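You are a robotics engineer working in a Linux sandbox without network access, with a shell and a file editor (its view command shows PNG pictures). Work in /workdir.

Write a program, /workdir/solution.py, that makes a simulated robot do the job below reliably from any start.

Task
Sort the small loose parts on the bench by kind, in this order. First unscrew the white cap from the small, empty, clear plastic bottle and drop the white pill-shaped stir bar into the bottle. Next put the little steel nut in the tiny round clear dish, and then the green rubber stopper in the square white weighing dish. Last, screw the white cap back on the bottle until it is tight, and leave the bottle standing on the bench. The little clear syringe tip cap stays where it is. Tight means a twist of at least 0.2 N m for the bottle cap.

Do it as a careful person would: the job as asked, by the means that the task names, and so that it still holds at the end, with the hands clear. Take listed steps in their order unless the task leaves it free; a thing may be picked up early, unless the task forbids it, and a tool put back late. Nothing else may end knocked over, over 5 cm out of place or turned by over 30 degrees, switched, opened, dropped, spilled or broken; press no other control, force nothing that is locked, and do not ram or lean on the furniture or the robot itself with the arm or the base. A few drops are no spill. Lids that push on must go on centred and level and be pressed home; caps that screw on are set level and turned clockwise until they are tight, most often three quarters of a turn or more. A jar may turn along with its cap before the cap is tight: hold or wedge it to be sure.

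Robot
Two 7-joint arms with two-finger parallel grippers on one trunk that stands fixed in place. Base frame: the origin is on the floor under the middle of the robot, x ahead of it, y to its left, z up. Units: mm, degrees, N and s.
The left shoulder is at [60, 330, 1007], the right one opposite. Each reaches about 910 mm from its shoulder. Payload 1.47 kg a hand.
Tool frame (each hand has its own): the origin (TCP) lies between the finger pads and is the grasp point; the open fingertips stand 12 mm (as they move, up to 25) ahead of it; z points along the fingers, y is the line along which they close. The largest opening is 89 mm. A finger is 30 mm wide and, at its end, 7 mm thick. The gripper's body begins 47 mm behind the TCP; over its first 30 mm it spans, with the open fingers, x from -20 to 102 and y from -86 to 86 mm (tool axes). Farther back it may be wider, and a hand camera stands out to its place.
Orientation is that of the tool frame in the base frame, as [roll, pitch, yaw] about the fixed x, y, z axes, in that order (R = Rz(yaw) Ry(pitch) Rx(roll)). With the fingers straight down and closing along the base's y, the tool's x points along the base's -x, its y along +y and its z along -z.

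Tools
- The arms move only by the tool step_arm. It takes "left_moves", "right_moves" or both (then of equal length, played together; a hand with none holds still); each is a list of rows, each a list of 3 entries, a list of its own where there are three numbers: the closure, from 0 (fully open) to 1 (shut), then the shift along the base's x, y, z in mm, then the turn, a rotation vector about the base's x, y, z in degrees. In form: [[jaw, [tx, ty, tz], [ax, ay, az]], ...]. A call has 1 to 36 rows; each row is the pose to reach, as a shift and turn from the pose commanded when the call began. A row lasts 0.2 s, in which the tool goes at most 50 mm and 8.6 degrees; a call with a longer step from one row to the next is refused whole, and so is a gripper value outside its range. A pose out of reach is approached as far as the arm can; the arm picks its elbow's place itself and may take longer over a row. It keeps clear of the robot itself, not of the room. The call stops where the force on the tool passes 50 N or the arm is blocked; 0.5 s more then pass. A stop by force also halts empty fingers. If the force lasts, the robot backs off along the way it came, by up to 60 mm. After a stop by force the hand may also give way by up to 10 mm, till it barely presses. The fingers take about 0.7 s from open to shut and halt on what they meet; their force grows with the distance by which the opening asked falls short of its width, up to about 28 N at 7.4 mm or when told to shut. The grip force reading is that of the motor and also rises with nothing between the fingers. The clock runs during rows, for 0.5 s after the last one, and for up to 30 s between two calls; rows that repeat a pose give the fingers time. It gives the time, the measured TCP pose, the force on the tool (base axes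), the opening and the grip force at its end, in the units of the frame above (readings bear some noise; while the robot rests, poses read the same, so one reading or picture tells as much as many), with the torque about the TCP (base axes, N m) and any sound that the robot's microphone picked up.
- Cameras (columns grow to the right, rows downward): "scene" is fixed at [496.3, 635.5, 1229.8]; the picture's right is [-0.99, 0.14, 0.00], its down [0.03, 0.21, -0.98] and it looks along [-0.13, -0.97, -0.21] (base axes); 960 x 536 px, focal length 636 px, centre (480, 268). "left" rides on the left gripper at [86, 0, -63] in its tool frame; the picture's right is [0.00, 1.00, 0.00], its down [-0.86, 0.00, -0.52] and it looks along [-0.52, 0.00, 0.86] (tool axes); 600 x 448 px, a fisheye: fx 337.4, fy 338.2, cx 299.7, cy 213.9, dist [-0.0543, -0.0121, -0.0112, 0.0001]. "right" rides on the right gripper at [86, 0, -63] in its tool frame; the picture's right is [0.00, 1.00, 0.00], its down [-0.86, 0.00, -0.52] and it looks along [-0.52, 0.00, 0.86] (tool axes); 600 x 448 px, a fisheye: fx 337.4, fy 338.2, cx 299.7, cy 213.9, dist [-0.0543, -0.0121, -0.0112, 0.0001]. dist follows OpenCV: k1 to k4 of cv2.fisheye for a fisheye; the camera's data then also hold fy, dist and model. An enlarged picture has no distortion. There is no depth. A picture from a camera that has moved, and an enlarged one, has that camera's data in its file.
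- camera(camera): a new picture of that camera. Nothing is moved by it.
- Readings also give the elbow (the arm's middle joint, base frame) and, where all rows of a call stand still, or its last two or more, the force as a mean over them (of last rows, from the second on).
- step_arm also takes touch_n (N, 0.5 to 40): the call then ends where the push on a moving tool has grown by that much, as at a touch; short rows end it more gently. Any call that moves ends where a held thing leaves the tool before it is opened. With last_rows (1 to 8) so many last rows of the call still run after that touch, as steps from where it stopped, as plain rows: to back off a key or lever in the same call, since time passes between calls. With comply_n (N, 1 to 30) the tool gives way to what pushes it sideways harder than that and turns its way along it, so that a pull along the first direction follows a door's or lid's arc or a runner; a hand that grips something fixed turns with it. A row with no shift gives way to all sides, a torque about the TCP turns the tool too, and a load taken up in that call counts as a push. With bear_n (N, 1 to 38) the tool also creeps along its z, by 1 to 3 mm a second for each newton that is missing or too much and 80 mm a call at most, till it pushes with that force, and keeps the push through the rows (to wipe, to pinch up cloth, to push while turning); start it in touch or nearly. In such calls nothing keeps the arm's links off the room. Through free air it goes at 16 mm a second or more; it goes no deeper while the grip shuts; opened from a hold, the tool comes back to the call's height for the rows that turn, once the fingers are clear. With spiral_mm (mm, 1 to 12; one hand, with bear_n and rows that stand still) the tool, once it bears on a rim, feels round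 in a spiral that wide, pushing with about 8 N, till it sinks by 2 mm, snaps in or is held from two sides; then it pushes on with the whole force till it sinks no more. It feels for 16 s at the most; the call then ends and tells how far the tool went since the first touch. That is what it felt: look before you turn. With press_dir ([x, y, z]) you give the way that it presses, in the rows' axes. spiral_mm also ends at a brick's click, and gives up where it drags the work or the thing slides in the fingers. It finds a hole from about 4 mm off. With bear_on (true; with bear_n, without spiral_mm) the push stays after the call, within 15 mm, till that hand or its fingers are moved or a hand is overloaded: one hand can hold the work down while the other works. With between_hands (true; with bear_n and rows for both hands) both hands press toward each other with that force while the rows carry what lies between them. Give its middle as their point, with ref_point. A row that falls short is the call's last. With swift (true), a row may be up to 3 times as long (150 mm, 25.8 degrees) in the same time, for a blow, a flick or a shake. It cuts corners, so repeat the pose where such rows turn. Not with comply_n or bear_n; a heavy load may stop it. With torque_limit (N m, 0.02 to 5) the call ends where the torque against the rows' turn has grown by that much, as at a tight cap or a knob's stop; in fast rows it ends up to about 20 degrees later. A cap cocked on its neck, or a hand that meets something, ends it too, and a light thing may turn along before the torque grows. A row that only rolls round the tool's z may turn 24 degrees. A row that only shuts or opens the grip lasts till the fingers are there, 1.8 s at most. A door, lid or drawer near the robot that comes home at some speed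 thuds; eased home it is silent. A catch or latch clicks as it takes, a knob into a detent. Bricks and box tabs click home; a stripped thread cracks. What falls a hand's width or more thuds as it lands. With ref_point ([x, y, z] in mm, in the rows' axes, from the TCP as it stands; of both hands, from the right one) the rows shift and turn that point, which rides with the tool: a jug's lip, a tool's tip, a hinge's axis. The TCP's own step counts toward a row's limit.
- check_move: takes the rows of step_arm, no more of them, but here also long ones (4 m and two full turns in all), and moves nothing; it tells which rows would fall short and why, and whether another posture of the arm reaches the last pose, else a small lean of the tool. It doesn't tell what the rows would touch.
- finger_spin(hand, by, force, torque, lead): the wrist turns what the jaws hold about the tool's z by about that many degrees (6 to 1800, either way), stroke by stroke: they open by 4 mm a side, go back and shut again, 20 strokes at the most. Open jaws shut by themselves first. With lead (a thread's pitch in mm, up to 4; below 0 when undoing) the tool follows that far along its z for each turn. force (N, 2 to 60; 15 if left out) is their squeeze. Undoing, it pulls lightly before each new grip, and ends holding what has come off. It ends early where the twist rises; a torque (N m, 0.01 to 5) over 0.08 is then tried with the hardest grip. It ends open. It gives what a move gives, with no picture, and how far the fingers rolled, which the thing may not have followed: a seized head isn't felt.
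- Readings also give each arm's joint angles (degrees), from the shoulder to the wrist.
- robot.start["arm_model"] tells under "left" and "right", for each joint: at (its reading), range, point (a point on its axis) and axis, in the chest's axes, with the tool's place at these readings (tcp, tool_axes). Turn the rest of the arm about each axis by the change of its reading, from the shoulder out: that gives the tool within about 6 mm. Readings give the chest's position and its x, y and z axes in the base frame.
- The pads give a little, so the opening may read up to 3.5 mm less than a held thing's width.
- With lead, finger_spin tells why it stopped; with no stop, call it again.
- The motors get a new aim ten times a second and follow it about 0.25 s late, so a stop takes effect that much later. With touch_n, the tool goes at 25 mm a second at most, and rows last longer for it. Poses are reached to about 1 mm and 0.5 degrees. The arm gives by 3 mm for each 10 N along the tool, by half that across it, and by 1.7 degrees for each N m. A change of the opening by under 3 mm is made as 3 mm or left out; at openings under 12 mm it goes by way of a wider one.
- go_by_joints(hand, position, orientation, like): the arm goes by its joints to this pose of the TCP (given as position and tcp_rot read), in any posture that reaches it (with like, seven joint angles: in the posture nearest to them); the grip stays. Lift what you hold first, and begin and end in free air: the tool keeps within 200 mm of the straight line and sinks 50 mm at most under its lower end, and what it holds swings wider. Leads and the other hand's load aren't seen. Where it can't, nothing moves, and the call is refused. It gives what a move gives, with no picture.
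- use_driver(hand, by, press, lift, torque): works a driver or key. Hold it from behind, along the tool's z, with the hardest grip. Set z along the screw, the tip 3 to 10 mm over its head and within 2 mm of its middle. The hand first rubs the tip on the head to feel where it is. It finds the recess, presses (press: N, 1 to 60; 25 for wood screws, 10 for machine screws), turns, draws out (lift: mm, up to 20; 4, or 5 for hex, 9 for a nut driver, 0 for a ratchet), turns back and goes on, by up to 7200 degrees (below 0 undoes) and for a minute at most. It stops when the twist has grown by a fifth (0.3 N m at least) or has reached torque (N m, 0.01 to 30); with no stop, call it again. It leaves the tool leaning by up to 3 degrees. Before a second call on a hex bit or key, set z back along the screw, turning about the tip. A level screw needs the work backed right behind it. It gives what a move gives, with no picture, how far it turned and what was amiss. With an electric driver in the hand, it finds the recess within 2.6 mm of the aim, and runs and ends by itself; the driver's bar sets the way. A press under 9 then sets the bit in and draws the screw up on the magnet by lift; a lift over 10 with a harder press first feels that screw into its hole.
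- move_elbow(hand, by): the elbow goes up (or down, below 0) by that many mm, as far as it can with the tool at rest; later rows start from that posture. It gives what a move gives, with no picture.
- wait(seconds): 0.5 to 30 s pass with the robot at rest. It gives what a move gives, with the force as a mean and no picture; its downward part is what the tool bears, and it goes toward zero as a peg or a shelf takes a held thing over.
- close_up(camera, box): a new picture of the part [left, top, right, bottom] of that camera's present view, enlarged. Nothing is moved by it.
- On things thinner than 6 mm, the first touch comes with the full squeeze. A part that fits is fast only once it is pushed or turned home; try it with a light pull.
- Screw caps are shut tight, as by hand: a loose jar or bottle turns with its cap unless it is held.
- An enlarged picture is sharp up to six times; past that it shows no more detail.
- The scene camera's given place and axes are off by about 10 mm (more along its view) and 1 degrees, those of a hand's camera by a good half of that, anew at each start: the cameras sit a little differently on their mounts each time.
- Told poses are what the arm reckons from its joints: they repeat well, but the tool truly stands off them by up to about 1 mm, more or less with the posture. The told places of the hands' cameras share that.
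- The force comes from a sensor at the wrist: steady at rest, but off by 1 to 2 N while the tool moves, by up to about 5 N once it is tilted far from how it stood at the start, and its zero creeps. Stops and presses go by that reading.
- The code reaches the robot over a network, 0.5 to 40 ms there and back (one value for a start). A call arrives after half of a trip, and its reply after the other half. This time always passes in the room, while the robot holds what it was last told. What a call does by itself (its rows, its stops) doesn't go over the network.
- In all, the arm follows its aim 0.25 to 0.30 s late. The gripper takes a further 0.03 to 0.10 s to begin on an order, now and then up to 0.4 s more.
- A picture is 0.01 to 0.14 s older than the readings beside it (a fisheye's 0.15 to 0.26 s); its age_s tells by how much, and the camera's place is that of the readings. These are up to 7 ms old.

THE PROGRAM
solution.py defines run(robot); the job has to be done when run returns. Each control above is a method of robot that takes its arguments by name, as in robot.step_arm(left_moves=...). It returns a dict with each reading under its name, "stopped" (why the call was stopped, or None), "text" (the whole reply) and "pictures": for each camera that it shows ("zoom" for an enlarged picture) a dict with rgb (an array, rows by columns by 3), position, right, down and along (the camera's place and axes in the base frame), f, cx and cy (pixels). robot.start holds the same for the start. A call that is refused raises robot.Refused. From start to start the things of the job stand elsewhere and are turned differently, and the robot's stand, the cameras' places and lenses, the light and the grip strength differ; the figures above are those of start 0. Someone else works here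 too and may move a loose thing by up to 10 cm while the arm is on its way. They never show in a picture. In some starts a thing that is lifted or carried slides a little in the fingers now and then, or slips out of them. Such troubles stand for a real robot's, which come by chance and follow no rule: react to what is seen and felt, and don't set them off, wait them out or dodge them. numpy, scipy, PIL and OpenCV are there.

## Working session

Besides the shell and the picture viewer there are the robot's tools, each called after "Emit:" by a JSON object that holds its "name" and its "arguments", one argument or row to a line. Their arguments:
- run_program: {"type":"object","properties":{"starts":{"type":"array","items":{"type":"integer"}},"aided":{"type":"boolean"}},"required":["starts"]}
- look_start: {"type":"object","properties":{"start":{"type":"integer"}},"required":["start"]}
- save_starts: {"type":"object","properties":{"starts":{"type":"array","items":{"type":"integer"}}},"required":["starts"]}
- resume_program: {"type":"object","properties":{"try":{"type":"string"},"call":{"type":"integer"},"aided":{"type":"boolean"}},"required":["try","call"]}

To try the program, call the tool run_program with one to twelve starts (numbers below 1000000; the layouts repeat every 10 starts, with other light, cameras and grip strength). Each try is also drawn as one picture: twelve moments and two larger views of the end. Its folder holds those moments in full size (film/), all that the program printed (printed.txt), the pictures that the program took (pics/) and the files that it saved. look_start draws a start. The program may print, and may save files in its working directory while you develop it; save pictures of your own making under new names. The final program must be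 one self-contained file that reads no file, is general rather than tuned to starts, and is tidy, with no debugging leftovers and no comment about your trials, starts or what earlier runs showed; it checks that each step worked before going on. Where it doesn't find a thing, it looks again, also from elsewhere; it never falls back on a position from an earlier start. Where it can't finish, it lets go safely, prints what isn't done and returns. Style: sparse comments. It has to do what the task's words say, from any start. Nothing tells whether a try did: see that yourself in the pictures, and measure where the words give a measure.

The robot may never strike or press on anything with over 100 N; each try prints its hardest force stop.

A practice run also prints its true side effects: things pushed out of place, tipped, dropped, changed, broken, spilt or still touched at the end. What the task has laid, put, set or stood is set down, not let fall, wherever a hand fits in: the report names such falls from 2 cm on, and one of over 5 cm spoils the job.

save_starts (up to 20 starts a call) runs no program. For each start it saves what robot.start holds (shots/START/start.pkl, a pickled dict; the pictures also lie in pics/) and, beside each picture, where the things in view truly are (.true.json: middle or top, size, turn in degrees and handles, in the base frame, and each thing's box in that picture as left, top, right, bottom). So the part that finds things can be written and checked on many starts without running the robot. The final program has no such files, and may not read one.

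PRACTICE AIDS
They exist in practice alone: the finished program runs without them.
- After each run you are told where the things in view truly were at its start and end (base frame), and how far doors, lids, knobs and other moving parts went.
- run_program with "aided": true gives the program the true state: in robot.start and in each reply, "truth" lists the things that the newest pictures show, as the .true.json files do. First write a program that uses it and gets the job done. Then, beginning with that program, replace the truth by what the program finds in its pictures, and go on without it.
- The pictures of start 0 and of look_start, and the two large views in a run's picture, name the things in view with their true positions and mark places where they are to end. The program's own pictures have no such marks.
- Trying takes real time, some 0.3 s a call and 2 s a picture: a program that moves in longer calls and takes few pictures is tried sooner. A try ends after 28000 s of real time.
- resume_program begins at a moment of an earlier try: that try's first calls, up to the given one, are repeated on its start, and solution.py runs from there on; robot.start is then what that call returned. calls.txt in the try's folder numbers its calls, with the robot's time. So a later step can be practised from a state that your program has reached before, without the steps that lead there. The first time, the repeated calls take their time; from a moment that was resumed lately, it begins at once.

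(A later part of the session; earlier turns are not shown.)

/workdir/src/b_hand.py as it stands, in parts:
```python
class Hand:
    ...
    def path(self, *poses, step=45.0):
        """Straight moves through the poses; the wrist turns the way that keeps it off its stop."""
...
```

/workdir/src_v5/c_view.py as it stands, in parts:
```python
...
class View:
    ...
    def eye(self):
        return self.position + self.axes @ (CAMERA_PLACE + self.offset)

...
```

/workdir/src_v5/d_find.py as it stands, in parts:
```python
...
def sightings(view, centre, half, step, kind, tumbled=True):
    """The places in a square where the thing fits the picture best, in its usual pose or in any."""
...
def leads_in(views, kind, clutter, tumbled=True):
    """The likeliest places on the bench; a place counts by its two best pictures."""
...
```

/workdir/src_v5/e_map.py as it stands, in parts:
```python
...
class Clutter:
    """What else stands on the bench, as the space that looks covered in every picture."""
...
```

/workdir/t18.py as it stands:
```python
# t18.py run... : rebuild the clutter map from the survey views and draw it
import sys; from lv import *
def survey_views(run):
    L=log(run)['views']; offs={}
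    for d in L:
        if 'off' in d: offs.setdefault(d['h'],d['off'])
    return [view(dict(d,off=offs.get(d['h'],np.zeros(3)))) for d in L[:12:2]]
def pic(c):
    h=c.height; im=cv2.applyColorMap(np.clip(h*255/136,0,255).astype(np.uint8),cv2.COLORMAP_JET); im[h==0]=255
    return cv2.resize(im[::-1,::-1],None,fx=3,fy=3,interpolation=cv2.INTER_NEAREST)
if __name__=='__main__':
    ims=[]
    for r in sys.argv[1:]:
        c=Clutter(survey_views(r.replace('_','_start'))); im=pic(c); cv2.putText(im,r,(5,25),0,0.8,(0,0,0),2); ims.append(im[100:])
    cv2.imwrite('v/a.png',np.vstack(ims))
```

Emit:
{"name": "run_program", "arguments": {
  "starts": [245,125,101,243]
}}

```text
start 245: the program ran to its end; ended at 319 s after 194 calls; force stops 0; side effects: none; picture: runs/036_start245/film.png
truly, at the start (base frame, mm): plastic bottle middle [635.0, -88.0, 954.0], turned 116.0 degrees; magnetic stir bar middle [527.0, 165.0, 904.0], turned 48.0 degrees; steel nut middle [482.0, 245.0, 902.0], turned 57.0 degrees; small clear dish middle [506.0, -11.0, 903.0], turned -82.0 degrees; rubber stopper middle [497.0, -193.0, 918.0], turned 61.0 degrees; weighing dish middle [493.0, -360.0, 913.0], turned -104.0 degrees; tube cap middle [541.0, 310.0, 993.0], turned -110.0 degrees; bottle cap middle [635.0, -88.0, 1002.0], turned 116.0 degrees; syringe tip cap middle [590.0, 128.0, 908.0], turned -90.0 degrees; sample tube middle [541.0, 310.0, 948.0], turned -110.0 degrees; glass beaker middle [608.0, 363.0, 945.0], turned -115.0 degrees; run key middle [714.0, 221.0, 945.0], slid to -0.0 (shut 0.0, open 2.0); stop key middle [714.0, 245.0, 945.0], slid to -0.0 (shut 0.0, open 2.0)
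truly, at the end (base frame, mm): plastic bottle middle [635.0, -87.0, 954.0], turned 117.0 degrees; magnetic stir bar middle [623.0, -91.0, 908.0], turned -167.0 degrees; steel nut middle [506.0, -12.0, 906.0], turned 55.0 degrees; small clear dish middle [506.0, -11.0, 903.0], turned -82.0 degrees; rubber stopper middle [492.0, -360.0, 922.0], turned 61.0 degrees; weighing dish middle [494.0, -360.0, 913.0], turned -104.0 degrees; tube cap middle [541.0, 310.0, 993.0], turned -110.0 degrees; sample tube middle [541.0, 310.0, 948.0], turned -110.0 degrees; glass beaker middle [608.0, 363.0, 945.0], turned -115.0 degrees; tweezers arm middle [515.0, -580.0, 905.0], turned to -0.0 degrees (shut 0.0, open 3.0); tweezers middle [515.0, -588.0, 901.0], turned -93.0 degrees; volume key middle [714.0, 269.0, 945.0], slid to -0.0 (shut 0.0, open 2.0); stop key middle [714.0, 245.0, 945.0], slid to -0.0 (shut 0.0, open 2.0); syringe tip cap middle [590.0, 128.0, 908.0], turned -90.0 degrees; run key middle [714.0, 221.0, 945.0], slid to -0.0 (shut 0.0, open 2.0); measuring cup middle [742.0, 505.0, 919.0], turned -90.0 degrees
truly, parts that move: run key slides from 0 (shut) to 2 (open) mm: -0 at the start, -0 to -0 on the way, -0 at the end; stop key slides from 0 (shut) to 2 (open) mm: -0 at the start, -0 to -0 on the way, -0 at the end; tweezers arm turns from 0 (shut) to 3 (open) degrees: -0 at the start, -0 to -0 on the way, -0 at the end; rate key slides from 0 (shut) to 2 (open) mm: -0 at the start, -0 to -0 on the way, -0 at the end; volume key slides from 0 (shut) to 2 (open) mm: -0 at the start, -0 to -0 on the way, -0 at the end; microtube lid turns from 0 (shut) to 130 (open) degrees: -0 at the start, -0 to -0 on the way, -0 at the end; microtube lid turns from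 0 (shut) to 130 (open) degrees: -0 at the start, -0 to -0 on the way, -0 at the end; microtube lid turns from 0 (shut) to 130 (open) degrees: -0 at the start, -0 to -0 on the way, -0 at the end
All done.

start 125: the program ran to its end; ended at 509 s after 291 calls; force stops 0; side effects: none; picture: runs/036_start125/film.png
truly, at the start (base frame, mm): plastic bottle middle [635.0, -88.0, 954.0], turned 116.0 degrees; magnetic stir bar middle [527.0, 165.0, 904.0], turned 48.0 degrees; steel nut middle [482.0, 245.0, 902.0], turned 57.0 degrees; small clear dish middle [506.0, -11.0, 903.0], turned -82.0 degrees; rubber stopper middle [497.0, -193.0, 918.0], turned 61.0 degrees; weighing dish middle [493.0, -360.0, 913.0], turned -104.0 degrees; bottle cap middle [635.0, -88.0, 1002.0], turned 116.0 degrees; tube cap middle [541.0, 310.0, 993.0], turned -110.0 degrees; syringe tip cap middle [590.0, 128.0, 908.0], turned -90.0 degrees; sample tube middle [541.0, 310.0, 948.0], turned -110.0 degrees
truly, at the end (base frame, mm): plastic bottle middle [633.0, -89.0, 954.0], turned 132.0 degrees; magnetic stir bar middle [632.0, -102.0, 908.0], turned -60.0 degrees; steel nut middle [503.0, -11.0, 906.0], turned 35.0 degrees; small clear dish middle [506.0, -11.0, 903.0], turned -82.0 degrees; rubber stopper middle [494.0, -360.0, 922.0], turned 61.0 degrees; weighing dish middle [493.0, -360.0, 913.0], turned -104.0 degrees; tube cap middle [541.0, 310.0, 993.0], turned -110.0 degrees; sample tube middle [541.0, 310.0, 948.0], turned -110.0 degrees; glass beaker middle [608.0, 363.0, 945.0], turned -115.0 degrees; tweezers arm middle [515.0, -580.0, 905.0], turned to -0.0 degrees (shut 0.0, open 3.0); tweezers middle [515.0, -588.0, 901.0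], turned -93.0 degrees; rate key middle [714.0, 293.0, 945.0], slid to -0.0 (shut 0.0, open 2.0); volume key middle [714.0, 269.0, 945.0], slid to -0.0 (shut 0.0, open 2.0); stop key middle [714.0, 245.0, 945.0], slid to -0.0 (shut 0.0, open 2.0); syringe tip cap middle [590.0, 128.0, 908.0], turned -90.0 degrees; run key middle [714.0, 221.0, 945.0], slid to -0.0 (shut 0.0, open 2.0)
truly, parts that move: tweezers arm turns from 0 (shut) to 3 (open) degrees: -0 at the start, -0 to -0 on the way, -0 at the end; rate key slides from 0 (shut) to 2 (open) mm: -0 at the start, -0 to -0 on the way, -0 at the end; volume key slides from 0 (shut) to 2 (open) mm: -0 at the start, -0 to -0 on the way, -0 at the end; stop key slides from 0 (shut) to 2 (open) mm: -0 at the start, -0 to -0 on the way, -0 at the end; run key slides from 0 (shut) to 2 (open) mm: -0 at the start, -0 to -0 on the way, -0 at the end; microtube lid turns from 0 (shut) to 130 (open) degrees: -0 at the start, -0 to -0 on the way, -0 at the end; microtube lid turns from 0 (shut) to 130 (open) degrees: -0 at the start, -0 to -0 on the way, -0 at the end; microtube lid turns from 0 (shut) to 130 (open) degrees: -0 at the start, -0 to -0 on the way, -0 at the end
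the tray was not seen in its place; trying again
the right hand fell short; trying again
All done.

start 101: the program ran to its end; ended at 451 s after 266 calls; force stops 0; side effects: hex nut on the floor; picture: runs/036_start101/film.png
truly, at the start (base frame, mm): plastic bottle middle [591.0, -176.0, 954.0], turned -67.0 degrees; magnetic stir bar middle [492.0, 177.0, 904.0], turned -110.0 degrees; steel nut middle [476.0, 334.0, 902.0], turned -66.0 degrees; small clear dish middle [489.0, -194.0, 903.0], turned 52.0 degrees; rubber stopper middle [477.0, -118.0, 918.0], turned 153.0 degrees; weighing dish middle [514.0, -293.0, 913.0], turned 99.0 degrees; tube cap middle [491.0, 260.0, 993.0], turned -110.0 degrees; sample tube middle [491.0, 260.0, 948.0], turned -110.0 degrees; syringe tip cap middle [540.0, 78.0, 908.0], turned -90.0 degrees; bottle cap middle [591.0, -176.0, 1002.0], turned -67.0 degrees
truly, at the end (base frame, mm): plastic bottle middle [593.0, -175.0, 954.0], turned -66.0 degrees; magnetic stir bar middle [580.0, -164.0, 908.0], turned -37.0 degrees; small clear dish middle [489.0, -194.0, 903.0], turned 52.0 degrees; rubber stopper middle [514.0, -293.0, 922.0], turned 153.0 degrees; weighing dish middle [515.0, -293.0, 913.0], turned 99.0 degrees; tube cap middle [491.0, 260.0, 993.0], turned -110.0 degrees; sample tube middle [491.0, 260.0, 948.0], turned -110.0 degrees; glass beaker middle [558.0, 313.0, 945.0], turned -115.0 degrees; tweezers arm middle [465.0, -630.0, 905.0], turned to -0.0 degrees (shut 0.0, open 3.0); tweezers middle [465.0, -638.0, 901.0], turned -93.0 degrees; rate key middle [664.0, 243.0, 945.0], slid to -0.0 (shut 0.0, open 2.0); measuring cup middle [692.0, 455.0, 919.0], turned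 -90.0 degrees; volume key middle [664.0, 219.0, 945.0], slid to -0.0 (shut 0.0, open 2.0); stop key middle [664.0, 195.0, 945.0], slid to -0.0 (shut 0.0, open 2.0); z key middle [648.0, -535.0, 918.0], slid to -0.0 (shut 0.0, open 1.0); space key middle [631.0, -620.0, 918.0], slid to -0.0 (shut 0.0, open 1.0)
truly, parts that move: tweezers arm turns from 0 (shut) to 3 (open) degrees: -0 at the start, -0 to -0 on the way, -0 at the end; rate key slides from 0 (shut) to 2 (open) mm: -0 at the start, -0 to -0 on the way, -0 at the end; volume key slides from 0 (shut) to 2 (open) mm: -0 at the start, -0 to -0 on the way, -0 at the end; stop key slides from 0 (shut) to 2 (open) mm: -0 at the start, -0 to -0 on the way, -0 at the end; space key slides from 0 (shut) to 1 (open) mm: -0 at the start, -0 to -0 on the way, -0 at the end; microtube lid turns from 0 (shut) to 130 (open) degrees: -0 at the start, -0 to -0 on the way, -0 at the end; microtube lid turns from 0 (shut) to 130 (open) degrees: -0 at the start, -0 to -0 on the way, -0 at the end; microtube lid turns from 0 (shut) to 130 (open) degrees: -0 at the start, -0 to -0 on the way, -0 at the end
the nut slipped out; trying again
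Could not put the nut in the clear dish: the nut is nowhere to be seen.
Not done: put the nut in the clear dish.

start 243: the program ran to its end; ended at 327 s after 196 calls; force stops 0; side effects: none; picture: runs/036_start243/film.png
truly, at the start (base frame, mm): plastic bottle middle [480.0, -59.0, 954.0], turned 93.0 degrees; magnetic stir bar middle [534.0, 220.0, 904.0], turned 160.0 degrees; steel nut middle [536.0, 408.0, 902.0], turned 62.0 degrees; small clear dish middle [656.0, -34.0, 903.0], turned -123.0 degrees; rubber stopper middle [542.0, 12.0, 918.0], turned -29.0 degrees; weighing dish middle [568.0, -172.0, 913.0], turned 92.0 degrees; bottle cap middle [480.0, -59.0, 1002.0], turned 93.0 degrees; tube cap middle [541.0, 310.0, 993.0], turned -110.0 degrees; sample tube middle [541.0, 310.0, 948.0], turned -110.0 degrees; syringe tip cap middle [590.0, 128.0, 908.0], turned -90.0 degrees
truly, at the end (base frame, mm): plastic bottle middle [480.0, -60.0, 954.0], turned 92.0 degrees; magnetic stir bar middle [467.0, -54.0, 908.0], turned -7.0 degrees; steel nut middle [657.0, -32.0, 906.0], turned -127.0 degrees; small clear dish middle [656.0, -34.0, 903.0], turned -123.0 degrees; rubber stopper middle [568.0, -173.0, 922.0], turned -30.0 degrees; weighing dish middle [568.0, -172.0, 913.0], turned 92.0 degrees; tube cap middle [541.0, 310.0, 993.0], turned -110.0 degrees; sample tube middle [541.0, 310.0, 948.0], turned -110.0 degrees; glass beaker middle [608.0, 363.0, 945.0], turned -115.0 degrees; tweezers arm middle [515.0, -580.0, 905.0], turned to -0.0 degrees (shut 0.0, open 3.0); tweezers middle [515.0, -588.0, 901.0], turned -93.0 degrees; rate key middle [714.0, 293.0, 945.0], slid to -0.0 (shut 0.0, open 2.0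); volume key middle [714.0, 269.0, 945.0], slid to -0.0 (shut 0.0, open 2.0); stop key middle [714.0, 245.0, 945.0], slid to -0.0 (shut 0.0, open 2.0); syringe tip cap middle [590.0, 128.0, 908.0], turned -90.0 degrees; run key middle [714.0, 221.0, 945.0], slid to -0.0 (shut 0.0, open 2.0)
truly, parts that move: tweezers arm turns from 0 (shut) to 3 (open) degrees: -0 at the start, -0 to -0 on the way, -0 at the end; rate key slides from 0 (shut) to 2 (open) mm: -0 at the start, -0 to -0 on the way, -0 at the end; volume key slides from 0 (shut) to 2 (open) mm: -0 at the start, -0 to -0 on the way, -0 at the end; stop key slides from 0 (shut) to 2 (open) mm: -0 at the start, -0 to -0 on the way, -0 at the end; run key slides from 0 (shut) to 2 (open) mm: -0 at the start, -0 to -0 on the way, -0 at the end; microtube lid turns from 0 (shut) to 130 (open) degrees: -0 at the start, -0 to -0 on the way, -0 at the end; microtube lid turns from 0 (shut) to 130 (open) degrees: -0 at the start, -0 to -0 on the way, -0 at the end; microtube lid turns from 0 (shut) to 130 (open) degrees: -0 at the start, -0 to -0 on the way, -0 at the end
All done.
```

```bash
cd /workdir && grep -n -B16 -A3 'fell short' runs/036_start125/trace.txt | cut -c1-210; echo; grep -n -B7 -A6 'not seen in its' runs/036_start125/trace.txt | cut -c1-170; echo; grep -n -B12 -A12 'nut slipped' runs/036_start101/trace.txt | cut -c1-290
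```

```text
187-  #37 sight(r,cap) half 110 -> moved 0.8 score 0.64 [ 586.2 -249.6] upright turn 0
188-    180 t328.1 st r [585.2, -249.5, 981.0] az40 ln0 g49.9 F[0.3, -0.4, -1.0] Tz0.01 {'touch_n': 8}  
189-  #38 sight(r,cap) half 30 -> moved 0.3 score 0.48 [ 586.4 -249.8] upright turn 0
190-    183 t330.8 st r [585.3, -249.7, 965.5] az40 ln0 g49.9 F[0.7, -0.2, -0.9] Tz0.01 {'touch_n': 8}  
191-    184 t332.7 st r [585.6, -249.8, 930.4] az40 ln0 g49.9 F[0.3, -0.1, -1.3] Tz0.01 {'touch_n': 3}  
192-    185 t333.9 st r [585.6, -249.8, 930.5] az40 ln0 g32.9 F[0.2, -0.2, -1.0] Tz0.01   
193-hold_bottle()
194-over_bottle()
195-  carry2 None
196-    186 t336.9 st r [636.2, -87.4, 1099.9] az24 ln2 g32.9 F[0.3, -0.3, -1.3] Tz0.01   
197-  #39 sight(r,bottle) half 12 -> moved 1.0 score 0.37 [637.5 -88.2] upright turn 0
198-    189 t339.4 st r [637.2, -88.5, 1053.6] az25 ln0 g32.9 F[0.4, -0.3, -1.1] Tz0.0   
199-    190 t340.9 st r [636.6, -88.6, 1039.2] az25 ln0 g32.9 F[1.1, 0.1, 0.3] Tz0.0 {'touch_n': 3} stopped in row 1 (right hand): the force on the tool changed by as much as was asked; the commanded pose now l
200-    191 t343.5 st r [637.2, -87.3, 1024.6] az25 ln0 g32.9 F[-1.5, -0.9, 8.8] Tz0.03 {'bear_n': 8}  
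201-    192 t345.1 st r [637.2, -87.3, 1024.7] az25 ln0 g43.9 F[0.5, -0.3, -0.7] Tz0.01   
202-    193 t346.1 st r [638.3, -88.0, 1017.7] az24 ln0 g43.9 F[0.5, -0.1, -0.9] Tz0.01   
203:!!! the right hand fell short
204-recover()
205-    194 t347.4 st r [638.1, -87.7, 1084.4] az24 ln0 g43.9 F[0.7, -0.2, -1.2] Tz0.0   
206-    195 t349.6 go r [399.7, -200.3, 1170.4] az90 ln0 g43.9 F[0.4, -0.4, -0.7] Tz0.0   

134-    131 t229.7 st l [624.6, 366.7, 1086.2] az0 ln5 g24.8 F[-0.1, 0.2, -0.5] Tz0.0   
135-    132 t233.5 st l [621.2, 416.1, 1087.0] az-96 ln25 g24.8 F[-0.5, -0.1, -0.8] Tz0.03   
136-  #29 sight(l,tray) half 150 -> NONE
137-  carry2 105.0
138-    135 t237.5 st l [380.3, 399.9, 1150.1] az-90 ln0 g24.8 F[0.1, 0.2, -0.5] Tz-0.01   
139-    136 t241.2 st r [445.3, -357.7, 1087.5] az-4 ln25 g22.1 F[0.5, 0.2, -0.9] Tz-0.01   
140-  #30 sight(r,tray) half 60 -> moved 0.8 score 0.90 [ 495.3 -360.2] upright turn 76
141:!!! the tray was not seen in its place
142-recover()
143-put(stopper,tray)
144-set_down(l)
145-    139 t246.3 st r [330.2, -500.8, 1180.9] az90 ln0 g22.1 F[0.4, 0.3, -1.0] Tz0.0   
146-  carry2 68.0
147-    140 t249.5 st l [514.4, 110.9, 1015.1] az-90 ln0 g24.8 F[0.3, 0.0, -0.4] Tz0.01   

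87-    86 t166.7 st l [477.7, 332.9, 1084.3] az130 ln0 g25.5 F[0.1, 0.0, -0.5] Tz-0.01   
88-  #18 sight(l,nut) half 110 -> moved 3.2 score 0.63 [477.3 335.8] upright turn 0
89-    89 t173.0 st l [469.3, 345.4, 975.7] az130 ln4 g25.5 F[-0.2, -0.1, -0.3] Tz0.0 {'touch_n': 8}  
90-  #19 sight(l,nut) half 30 -> moved 1.6 score 0.60 [475.7 335.4] upright turn 0
91-    92 t175.4 st l [468.0, 345.1, 960.3] az130 ln4 g25.5 F[0.2, 0.0, -0.5] Tz0.0 {'touch_n': 8}  
92-    93 t177.7 st l [467.4, 344.8, 925.8] az130 ln4 g25.5 F[-0.2, -0.4, 0.3] Tz0.0 {'touch_n': 2} stopped in row 1 (left hand): the force on the tool changed by as much as was asked; the commanded pose now lies on the row's line 
93-    94 t178.4 st l [467.5, 344.9, 925.8] az130 ln4 g25.5 F[0.0, -0.5, -0.1] Tz0.0   
94-    95 t179.7 st l [467.5, 345.0, 926.1] az130 ln4 g12.2 F[0.2, 0.0, 0.4] Tz0.0   
95-set_down(l,dish)
96-  carry1 49.99150519642113
97-  carry2 None
98-    96 t181.1 st l [468.3, 344.9, 1040.0] az131 ln2 g0.0 F[0.4, 0.0, -0.8] Tz0.0  stopped in row 4 (left hand): the held thing left the tool; the commanded pose is now the measured one 
99:!!! the nut slipped out
100-recover()
101-    97 t182.2 st l [468.3, 344.8, 1040.1] az130 ln2 g23.9 F[0.0, -0.1, -0.4] Tz-0.01   ['heard: thud, thud']
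102-    98 t183.3 st l [468.9, 343.7, 1085.2] az130 ln0 g23.9 F[0.2, -0.2, -0.4] Tz0.0   
103-put(nut,dish)
104-search(nut)
105-    99 t187.9 st l [417.2, 342.3, 1086.9] az2 ln25 g23.9 F[-0.1, 0.0, -0.4] Tz0.0   
106-  #20 sight(l,nut) half 60 -> NONE
107-    102 t190.4 st l [417.5, 342.2, 1147.0] az2 ln25 g23.9 F[0.1, -0.3, -0.2] Tz0.02   
108-  #21 sight(l,nut) half 190 -> NONE
109-    105 t196.2 st l [480.0, 293.7, 1087.1] az102 ln25 g23.9 F[0.1, -0.1, -0.3] Tz0.0   
110-  #22 sight(l,nut) half 150 -> NONE
111-    108 t201.3 st l [477.9, 345.3, 1086.9] az-1 ln4 g23.9 F[0.0, -0.2, -0.4] Tz0.0   
```

```bash
cd /workdir && grep -h 'front' runs/036_start125/trace.txt | cut -c1-260; grep -h -o 'tray:[^/]*/[0-9.]*' runs/0{14,15,20,21,22,27,32,33,36}_start*/trace.txt | sed 's/\[.*\]//' | awk -F'[:/]' '{print $2-$3, $2, $3}' | sort -n | head -6; python3 - <<'EOF'
import sys; sys.path.insert(0,'/workdir')
from t18 import *
V=survey_views('036_start125'); c=Clutter(V)
print([(round(s.score,2),s.xy.round()) for s in leads_in(V,'tray',c,False)])
for v in V: print(v.eye.round(),[(round(s.score,2),s.xy.round()) for s in sightings(v,v.eye,250,0.7,'tray',False)[:2]])
EOF
python3 lv.py araw 3 400 036_125:0,2,4,6,8,10
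```

```text
  capped bottle:0.63[637. -88.]/0.23 bar:0.67[530. 167.]/0.36 nut:0.54[486. 248.]/0.00 dish:0.77[510. -11.]/0.47 stopper:0.67[ 500. -194.]/0.00 tray:0.51[616. 365.]/0.47 front 460.0 cam [0.6 2.1 5.6] [  3.3  -3.  -11.9]
0.04 0.51 0.47
0.14 0.45 0.31
0.22 0.75 0.53
0.27 0.76 0.49
0.33 0.80 0.47
0.34 0.90 0.56
[(0.51, array([616., 365.])), (0.47, array([ 496., -360.])), (0.26, array([499.,  15.])), (0.24, array([500.,   3.]))]
[ 574.  348. 1288.] [(0.51, array([615., 369.])), (0.51, array([617., 361.]))]
[ 571.  -68. 1306.] [(0.48, array([500.,   3.])), (0.46, array([734.,  80.]))]
[ 609.  208. 1288.] [(0.45, array([431., 253.])), (0.44, array([611., 380.]))]
[ 606. -207. 1306.] [(0.46, array([ 428., -249.])), (0.45, array([ 767., -368.]))]
[ 574.   68. 1288.] [(0.52, array([499.,  15.])), (0.45, array([503., 246.]))]
[ 570. -347. 1306.] [(0.93, array([ 496., -360.])), (0.46, array([ 551., -532.]))]
```

View /workdir/v/araw.png

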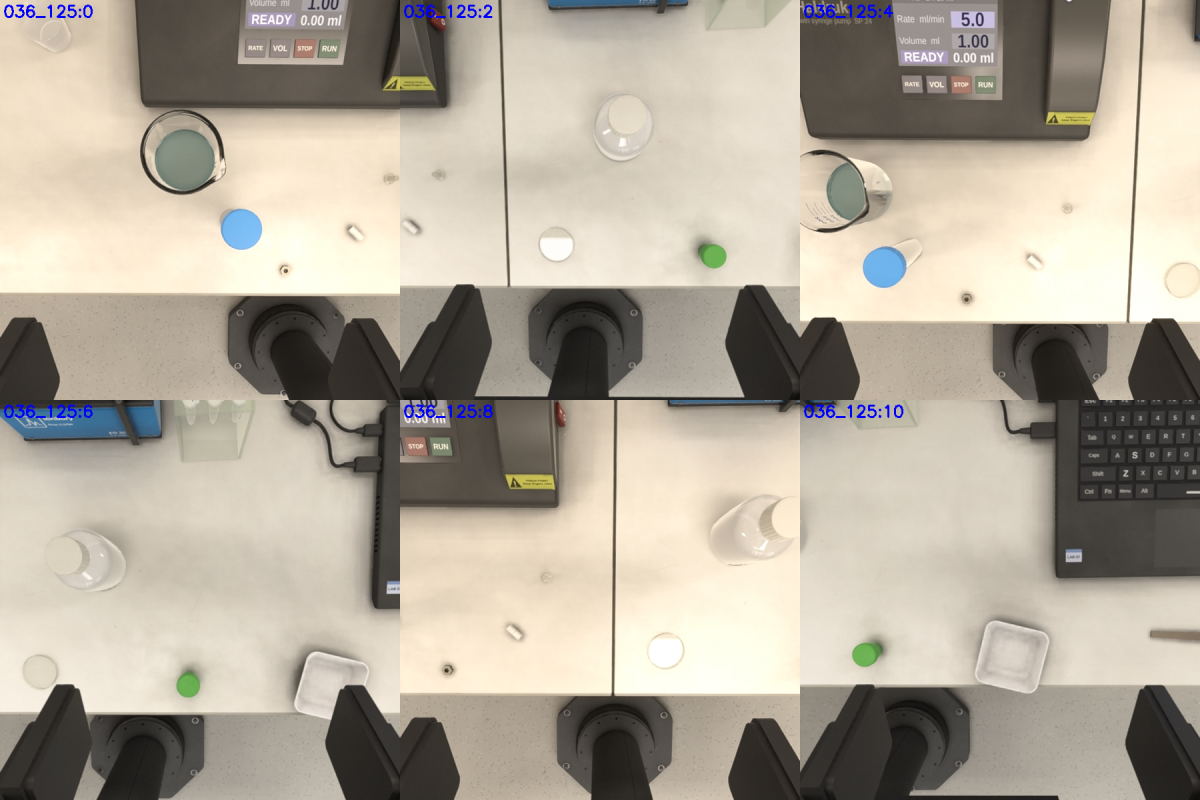

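```bash
cd /workdir && cat build.sh && wc -l src/*.py && cat src/a_head.py src/b_hand.py
```

```text
#!/bin/bash
cd /workdir; cat src/{a_head,b_hand,c_view,d_find,e_map,f_plan,g_job}.py > solution.py
[ "$1" = dev ] && cat src/z_debug.py >> solution.py
[ -n "$2" ] && echo "_FAULT.update($2)" >> solution.py
python3 -c "exec(open('solution.py').read())"; wc -l solution.py
   77 src/a_head.py
  158 src/b_hand.py
  107 src/c_view.py
  210 src/d_find.py
   64 src/e_map.py
  196 src/f_plan.py
  550 src/g_job.py
   73 src/x_mech.py
   27 src/x_nut.py
   33 src/x_recap.py
   14 src/x_resume.py
   25 src/x_stress.py
   16 src/x_survey.py
   97 src/z_debug.py
 1647 total
"""Sorts the loose parts on the bench: stir bar into the bottle, nut and stopper into their dishes."""
from collections import namedtuple
from contextlib import suppress
from functools import cache, partial
from itertools import product

import cv2
import numpy as np
from scipy import ndimage
from scipy.spatial.transform import Rotation

BENCH = 900.0
TRAVEL = 160.0  # fingertips over the bench between places
TIP = 25.0  # fingertips ahead of the TCP
RIM = BENCH + 109
FULL_GAP = 89.0
WRIST_BACK, WRIST_ASIDE, WRIST_REACH = 247.0, 76.0, 640.0
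CAMERA_PLACE = np.array([86.0, 0.0, -63.0])
CAMERA_AXES = np.column_stack([[0, 1, 0], [-0.8559, 0, -0.5171], [-0.5171, 0, 0.8559]])
HOMES = {"left": (380.0, 400, 1150), "right": (330.0, -500, 1180)}
UPRIGHT_JOINTS = (20, -15, 0, 105, 0, 90, -90)
UPRIGHT_PLACES = [(400.0, 200, 1170), (430.0, 120, 1200), (400.0, 260, 1200)]
UP = np.array([0.0, 0.0, 1.0])

Pose = namedtuple("Pose", "position axes")


class Retry(Exception):
    """A step went wrong and can be begun again."""


class Failed(Exception):
    """The job cannot be finished."""


def unit(degrees):
    return np.array([np.cos(np.radians(degrees)), np.sin(np.radians(degrees))])


def bearing(v):
    return float(np.degrees(np.arctan2(v[1], v[0])))


def wrap(degrees, period=360.0):
    return (degrees + period / 2) % period - period / 2


def apart(a, b):
    return float(np.linalg.norm(np.asarray(a)[:2] - np.asarray(b)[:2]))


def at(xy, z):
    return np.array([xy[0], xy[1], z], float)


def turn(rotvec):
    return Rotation.from_rotvec(rotvec, degrees=True).as_matrix()


def attitude(azimuth, lean=(0.0, 0.0)):
    """Tool axes with the camera towards `azimuth` and the fingers swung from straight down by `lean` in x and y."""
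    x = at(unit(azimuth), 0)
    return turn([lean[1], -lean[0], 0]) @ np.column_stack([x, np.cross(-UP, x), -UP])


def azimuth_and_lean(axes):
    z = axes[:, 2]
    lean = unit(bearing(z)) * np.degrees(np.arctan2(np.hypot(z[0], z[1]), -z[2]))
    return bearing(turn([-lean[1], lean[0], 0]) @ axes[:, 0]), lean


def raised(pose, by):
    return Pose(pose.position + by * UP, pose.axes)


def tips_of(pose):
    return pose.position + TIP * pose.axes[:, 2]


class Hand:
    """One arm with its camera, moved in absolute poses."""

    def __init__(self, robot, state, name):
        self.robot, self.state, self.name = robot, state, name
        self.side = 1 if name == "left" else -1
        self.shoulder = np.array([60.0, 330.0 * self.side, 1007.0])
        self.home = Pose(np.array(HOMES[name]), attitude(-90 * self.side))
        lens = robot.start["pictures"][name]
        self.focal, self.centre = lens["f"], np.array([lens["cx"], lens["cy"]])
        self.size = np.array(lens["rgb"].shape[1::-1])
        self.camera_offset = np.zeros(3)
        self.jaw = 1 - self.gap / FULL_GAP
        self.aim, self.load, self.cramped = self.pose, None, False

    def read(self, key):
        return self.state[f"{self.name}_{key}"]

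    @property
    def pose(self):
        axes = Rotation.from_euler("xyz", self.read("tcp_rot"), degrees=True).as_matrix()
        return Pose(np.array(self.read("position"), float), axes)

    @property
    def azimuth(self):
        return azimuth_and_lean(self.aim.axes)[0]

    @property
    def gap(self):
        return self.read("finger_gap")

    @property
    def twist(self):
        return self.read("torque")[2]

    @property
    def parked(self):
        return apart(self.aim.position, self.home.position) < 5

    @property
    def dropped(self):
        return bool(self.load) and self.gap < 0.5 * self.load.width

    def outward(self, xy):
        return bearing(np.asarray(xy)[:2] - self.shoulder[:2])

    def reaches(self, pose, slack=0):
        """Whether the elbow stays bent; once stretched out it may fold the wrong way."""
        x, y, z = pose.axes.T @ (self.shoulder - pose.position)
        return np.hypot(np.hypot(x, y) - WRIST_ASIDE, z + WRIST_BACK) <= WRIST_REACH + slack

    def within_reach(self, pose):
        """Leans the tool outward about its fingertips, no more than the reach demands."""
        tips, (azimuth, lean) = tips_of(pose), azimuth_and_lean(pose.axes)
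        for more in range(1, 62):
            if self.reaches(pose, slack=2):
                break
            axes = attitude(azimuth, lean + more * unit(self.outward(tips)))
            pose = Pose(tips - TIP * axes[:, 2], axes)
        return pose

    def hover(self, xy, height, azimuth):
        return self.within_reach(Pose(at(xy, BENCH + height + TIP), attitude(azimuth)))

    def path(self, *poses, step=45.0):
        """Straight moves through the poses; the wrist turns the way that keeps it off its stop."""
        start, (az0, lean0) = self.aim.position, azimuth_and_lean(self.aim.axes)
        wound = self.side * self.read("joint angles")[6]
        wound += wrap(az0 - self.outward(start) - wound)
        rows = []
        for end, axes in map(self.within_reach, poses):
            az1, lean1 = azimuth_and_lean(axes)
            spin = wrap(az1 - az0)
            after = wound + spin - wrap(self.outward(end) - self.outward(start))
            if abs(spin) > 10:
                spin, after = spin + wrap(after) - after, wrap(after)
            shift, swing = np.linalg.norm(end - start), np.linalg.norm(lean1 - lean0)
            rolls_only = shift < 0.01 and np.linalg.norm([lean0, lean1]) < 0.01
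            n = int(np.ceil(max(1, shift / step, (abs(spin) + swing) / (20.0 if rolls_only else 8.2))))
            for k in np.arange(1, n + 1) / n:
                rows.append(Pose(start + (end - start) * k, attitude(az0 + spin * k, lean0 + (lean1 - lean0) * k)))
            start, az0, lean0, wound = end, az1, lean1, after
        return rows

    def rows(self, poses):
        return [[float(self.jaw), (position - self.aim.position).tolist(),
                 Rotation.from_matrix(axes @ self.aim.axes.T).as_rotvec(degrees=True).tolist()]
                for position, axes in poses]

    def feel(self, *poses, gap=None, step=45.0, settle=0, **options):
        """Moves; returns why it was stopped, or None."""
        if gap is not None:
            self.jaw = 1 - gap / FULL_GAP
        rows = self.path(*poses, step=step)
        return play({self: rows + rows[-1:] * settle}, **options)

    def move(self, *poses, **options):
        if self.feel(*poses, **options):
            raise Retry(f"the {self.name} hand met something")
        if np.linalg.norm(tips_of(self.pose) - tips_of(poses[-1])) > 6:
            self.cramped = True
            raise Retry(f"the {self.name} hand fell short")

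    def set_gap(self, gap):
        if gap:
            self.load = None
        self.feel(self.aim, gap=gap, settle=1)

    def change_posture(self, pose, like):
        orientation = Rotation.from_matrix(pose.axes).as_euler("xyz", degrees=True).tolist()
        self.state.update(self.robot.go_by_joints(hand=self.name, position=pose.position.tolist(),
                                                  orientation=orientation, like=list(like)))
        self.aim, self.cramped = self.pose, False

    def stand_up(self):
        """Goes by the joints into the usual posture, with the fingers down."""
        for x, y, z in UPRIGHT_PLACES:
            with suppress(self.robot.Refused):
                return self.change_posture(Pose(np.array([x, y * self.side, z]), self.home.axes), UPRIGHT_JOINTS)
        raise Retry(f"the {self.name} hand cannot turn upright")

    def picture(self, centre, half):
        half = min(half, self.size.min() / 2)
        centre = np.clip(centre, half, self.size - half)
        reply = self.robot.close_up(camera=self.name, box=[int(v) for v in (*(centre - half), *(centre + half))])
        return View(reply["pictures"]["zoom"], self.gap, self.camera_offset)

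    def look(self, point, half):
        """An enlarged picture that shows `half` mm to each side of the point."""
        ray = CAMERA_AXES.T @ (self.aim.axes.T @ (point - self.aim.position) - CAMERA_PLACE - self.camera_offset)
        angle = np.arctan2(np.hypot(ray[0], ray[1]), ray[2])
        self.robot.wait(seconds=0.5)  # pictures are older than the readings
        centre = self.centre + self.focal * angle * unit(bearing(ray))
        return self.picture(centre, self.focal * np.arctan2(half, np.linalg.norm(ray)))


def play(paths, **options):
    """Runs the hands' paths side by side; returns why they were stopped, or None."""
    length = max(len(p) for p in paths.values())
    paths = {hand: p + p[-1:] * (length - len(p)) for hand, p in paths.items()}
    for part in np.array_split(np.arange(length), int(np.ceil(length / 30))):
        moves = {f"{hand.name}_moves": hand.rows([p[k] for k in part]) for hand, p in paths.items()}
        reply = next(iter(paths)).robot.step_arm(**moves, **options)
        for hand, p in paths.items():
            hand.state.update(reply)
            goal = p[part[-1]]
            if "bear_n" in options:  # the tool has crept up or down
                goal = Pose(at(goal.position, hand.pose.position[2]), goal.axes)
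            there = np.linalg.norm(goal.position - hand.pose.position) < 4
            hand.aim = goal if there and not reply["stopped"] and "spiral_mm" not in options else hand.pose
        for hand in paths:
            if hand.dropped:
                raise Retry(f"the {hand.load.kind} slipped out")
        if reply["stopped"]:
            return reply["stopped"]
    return None
```

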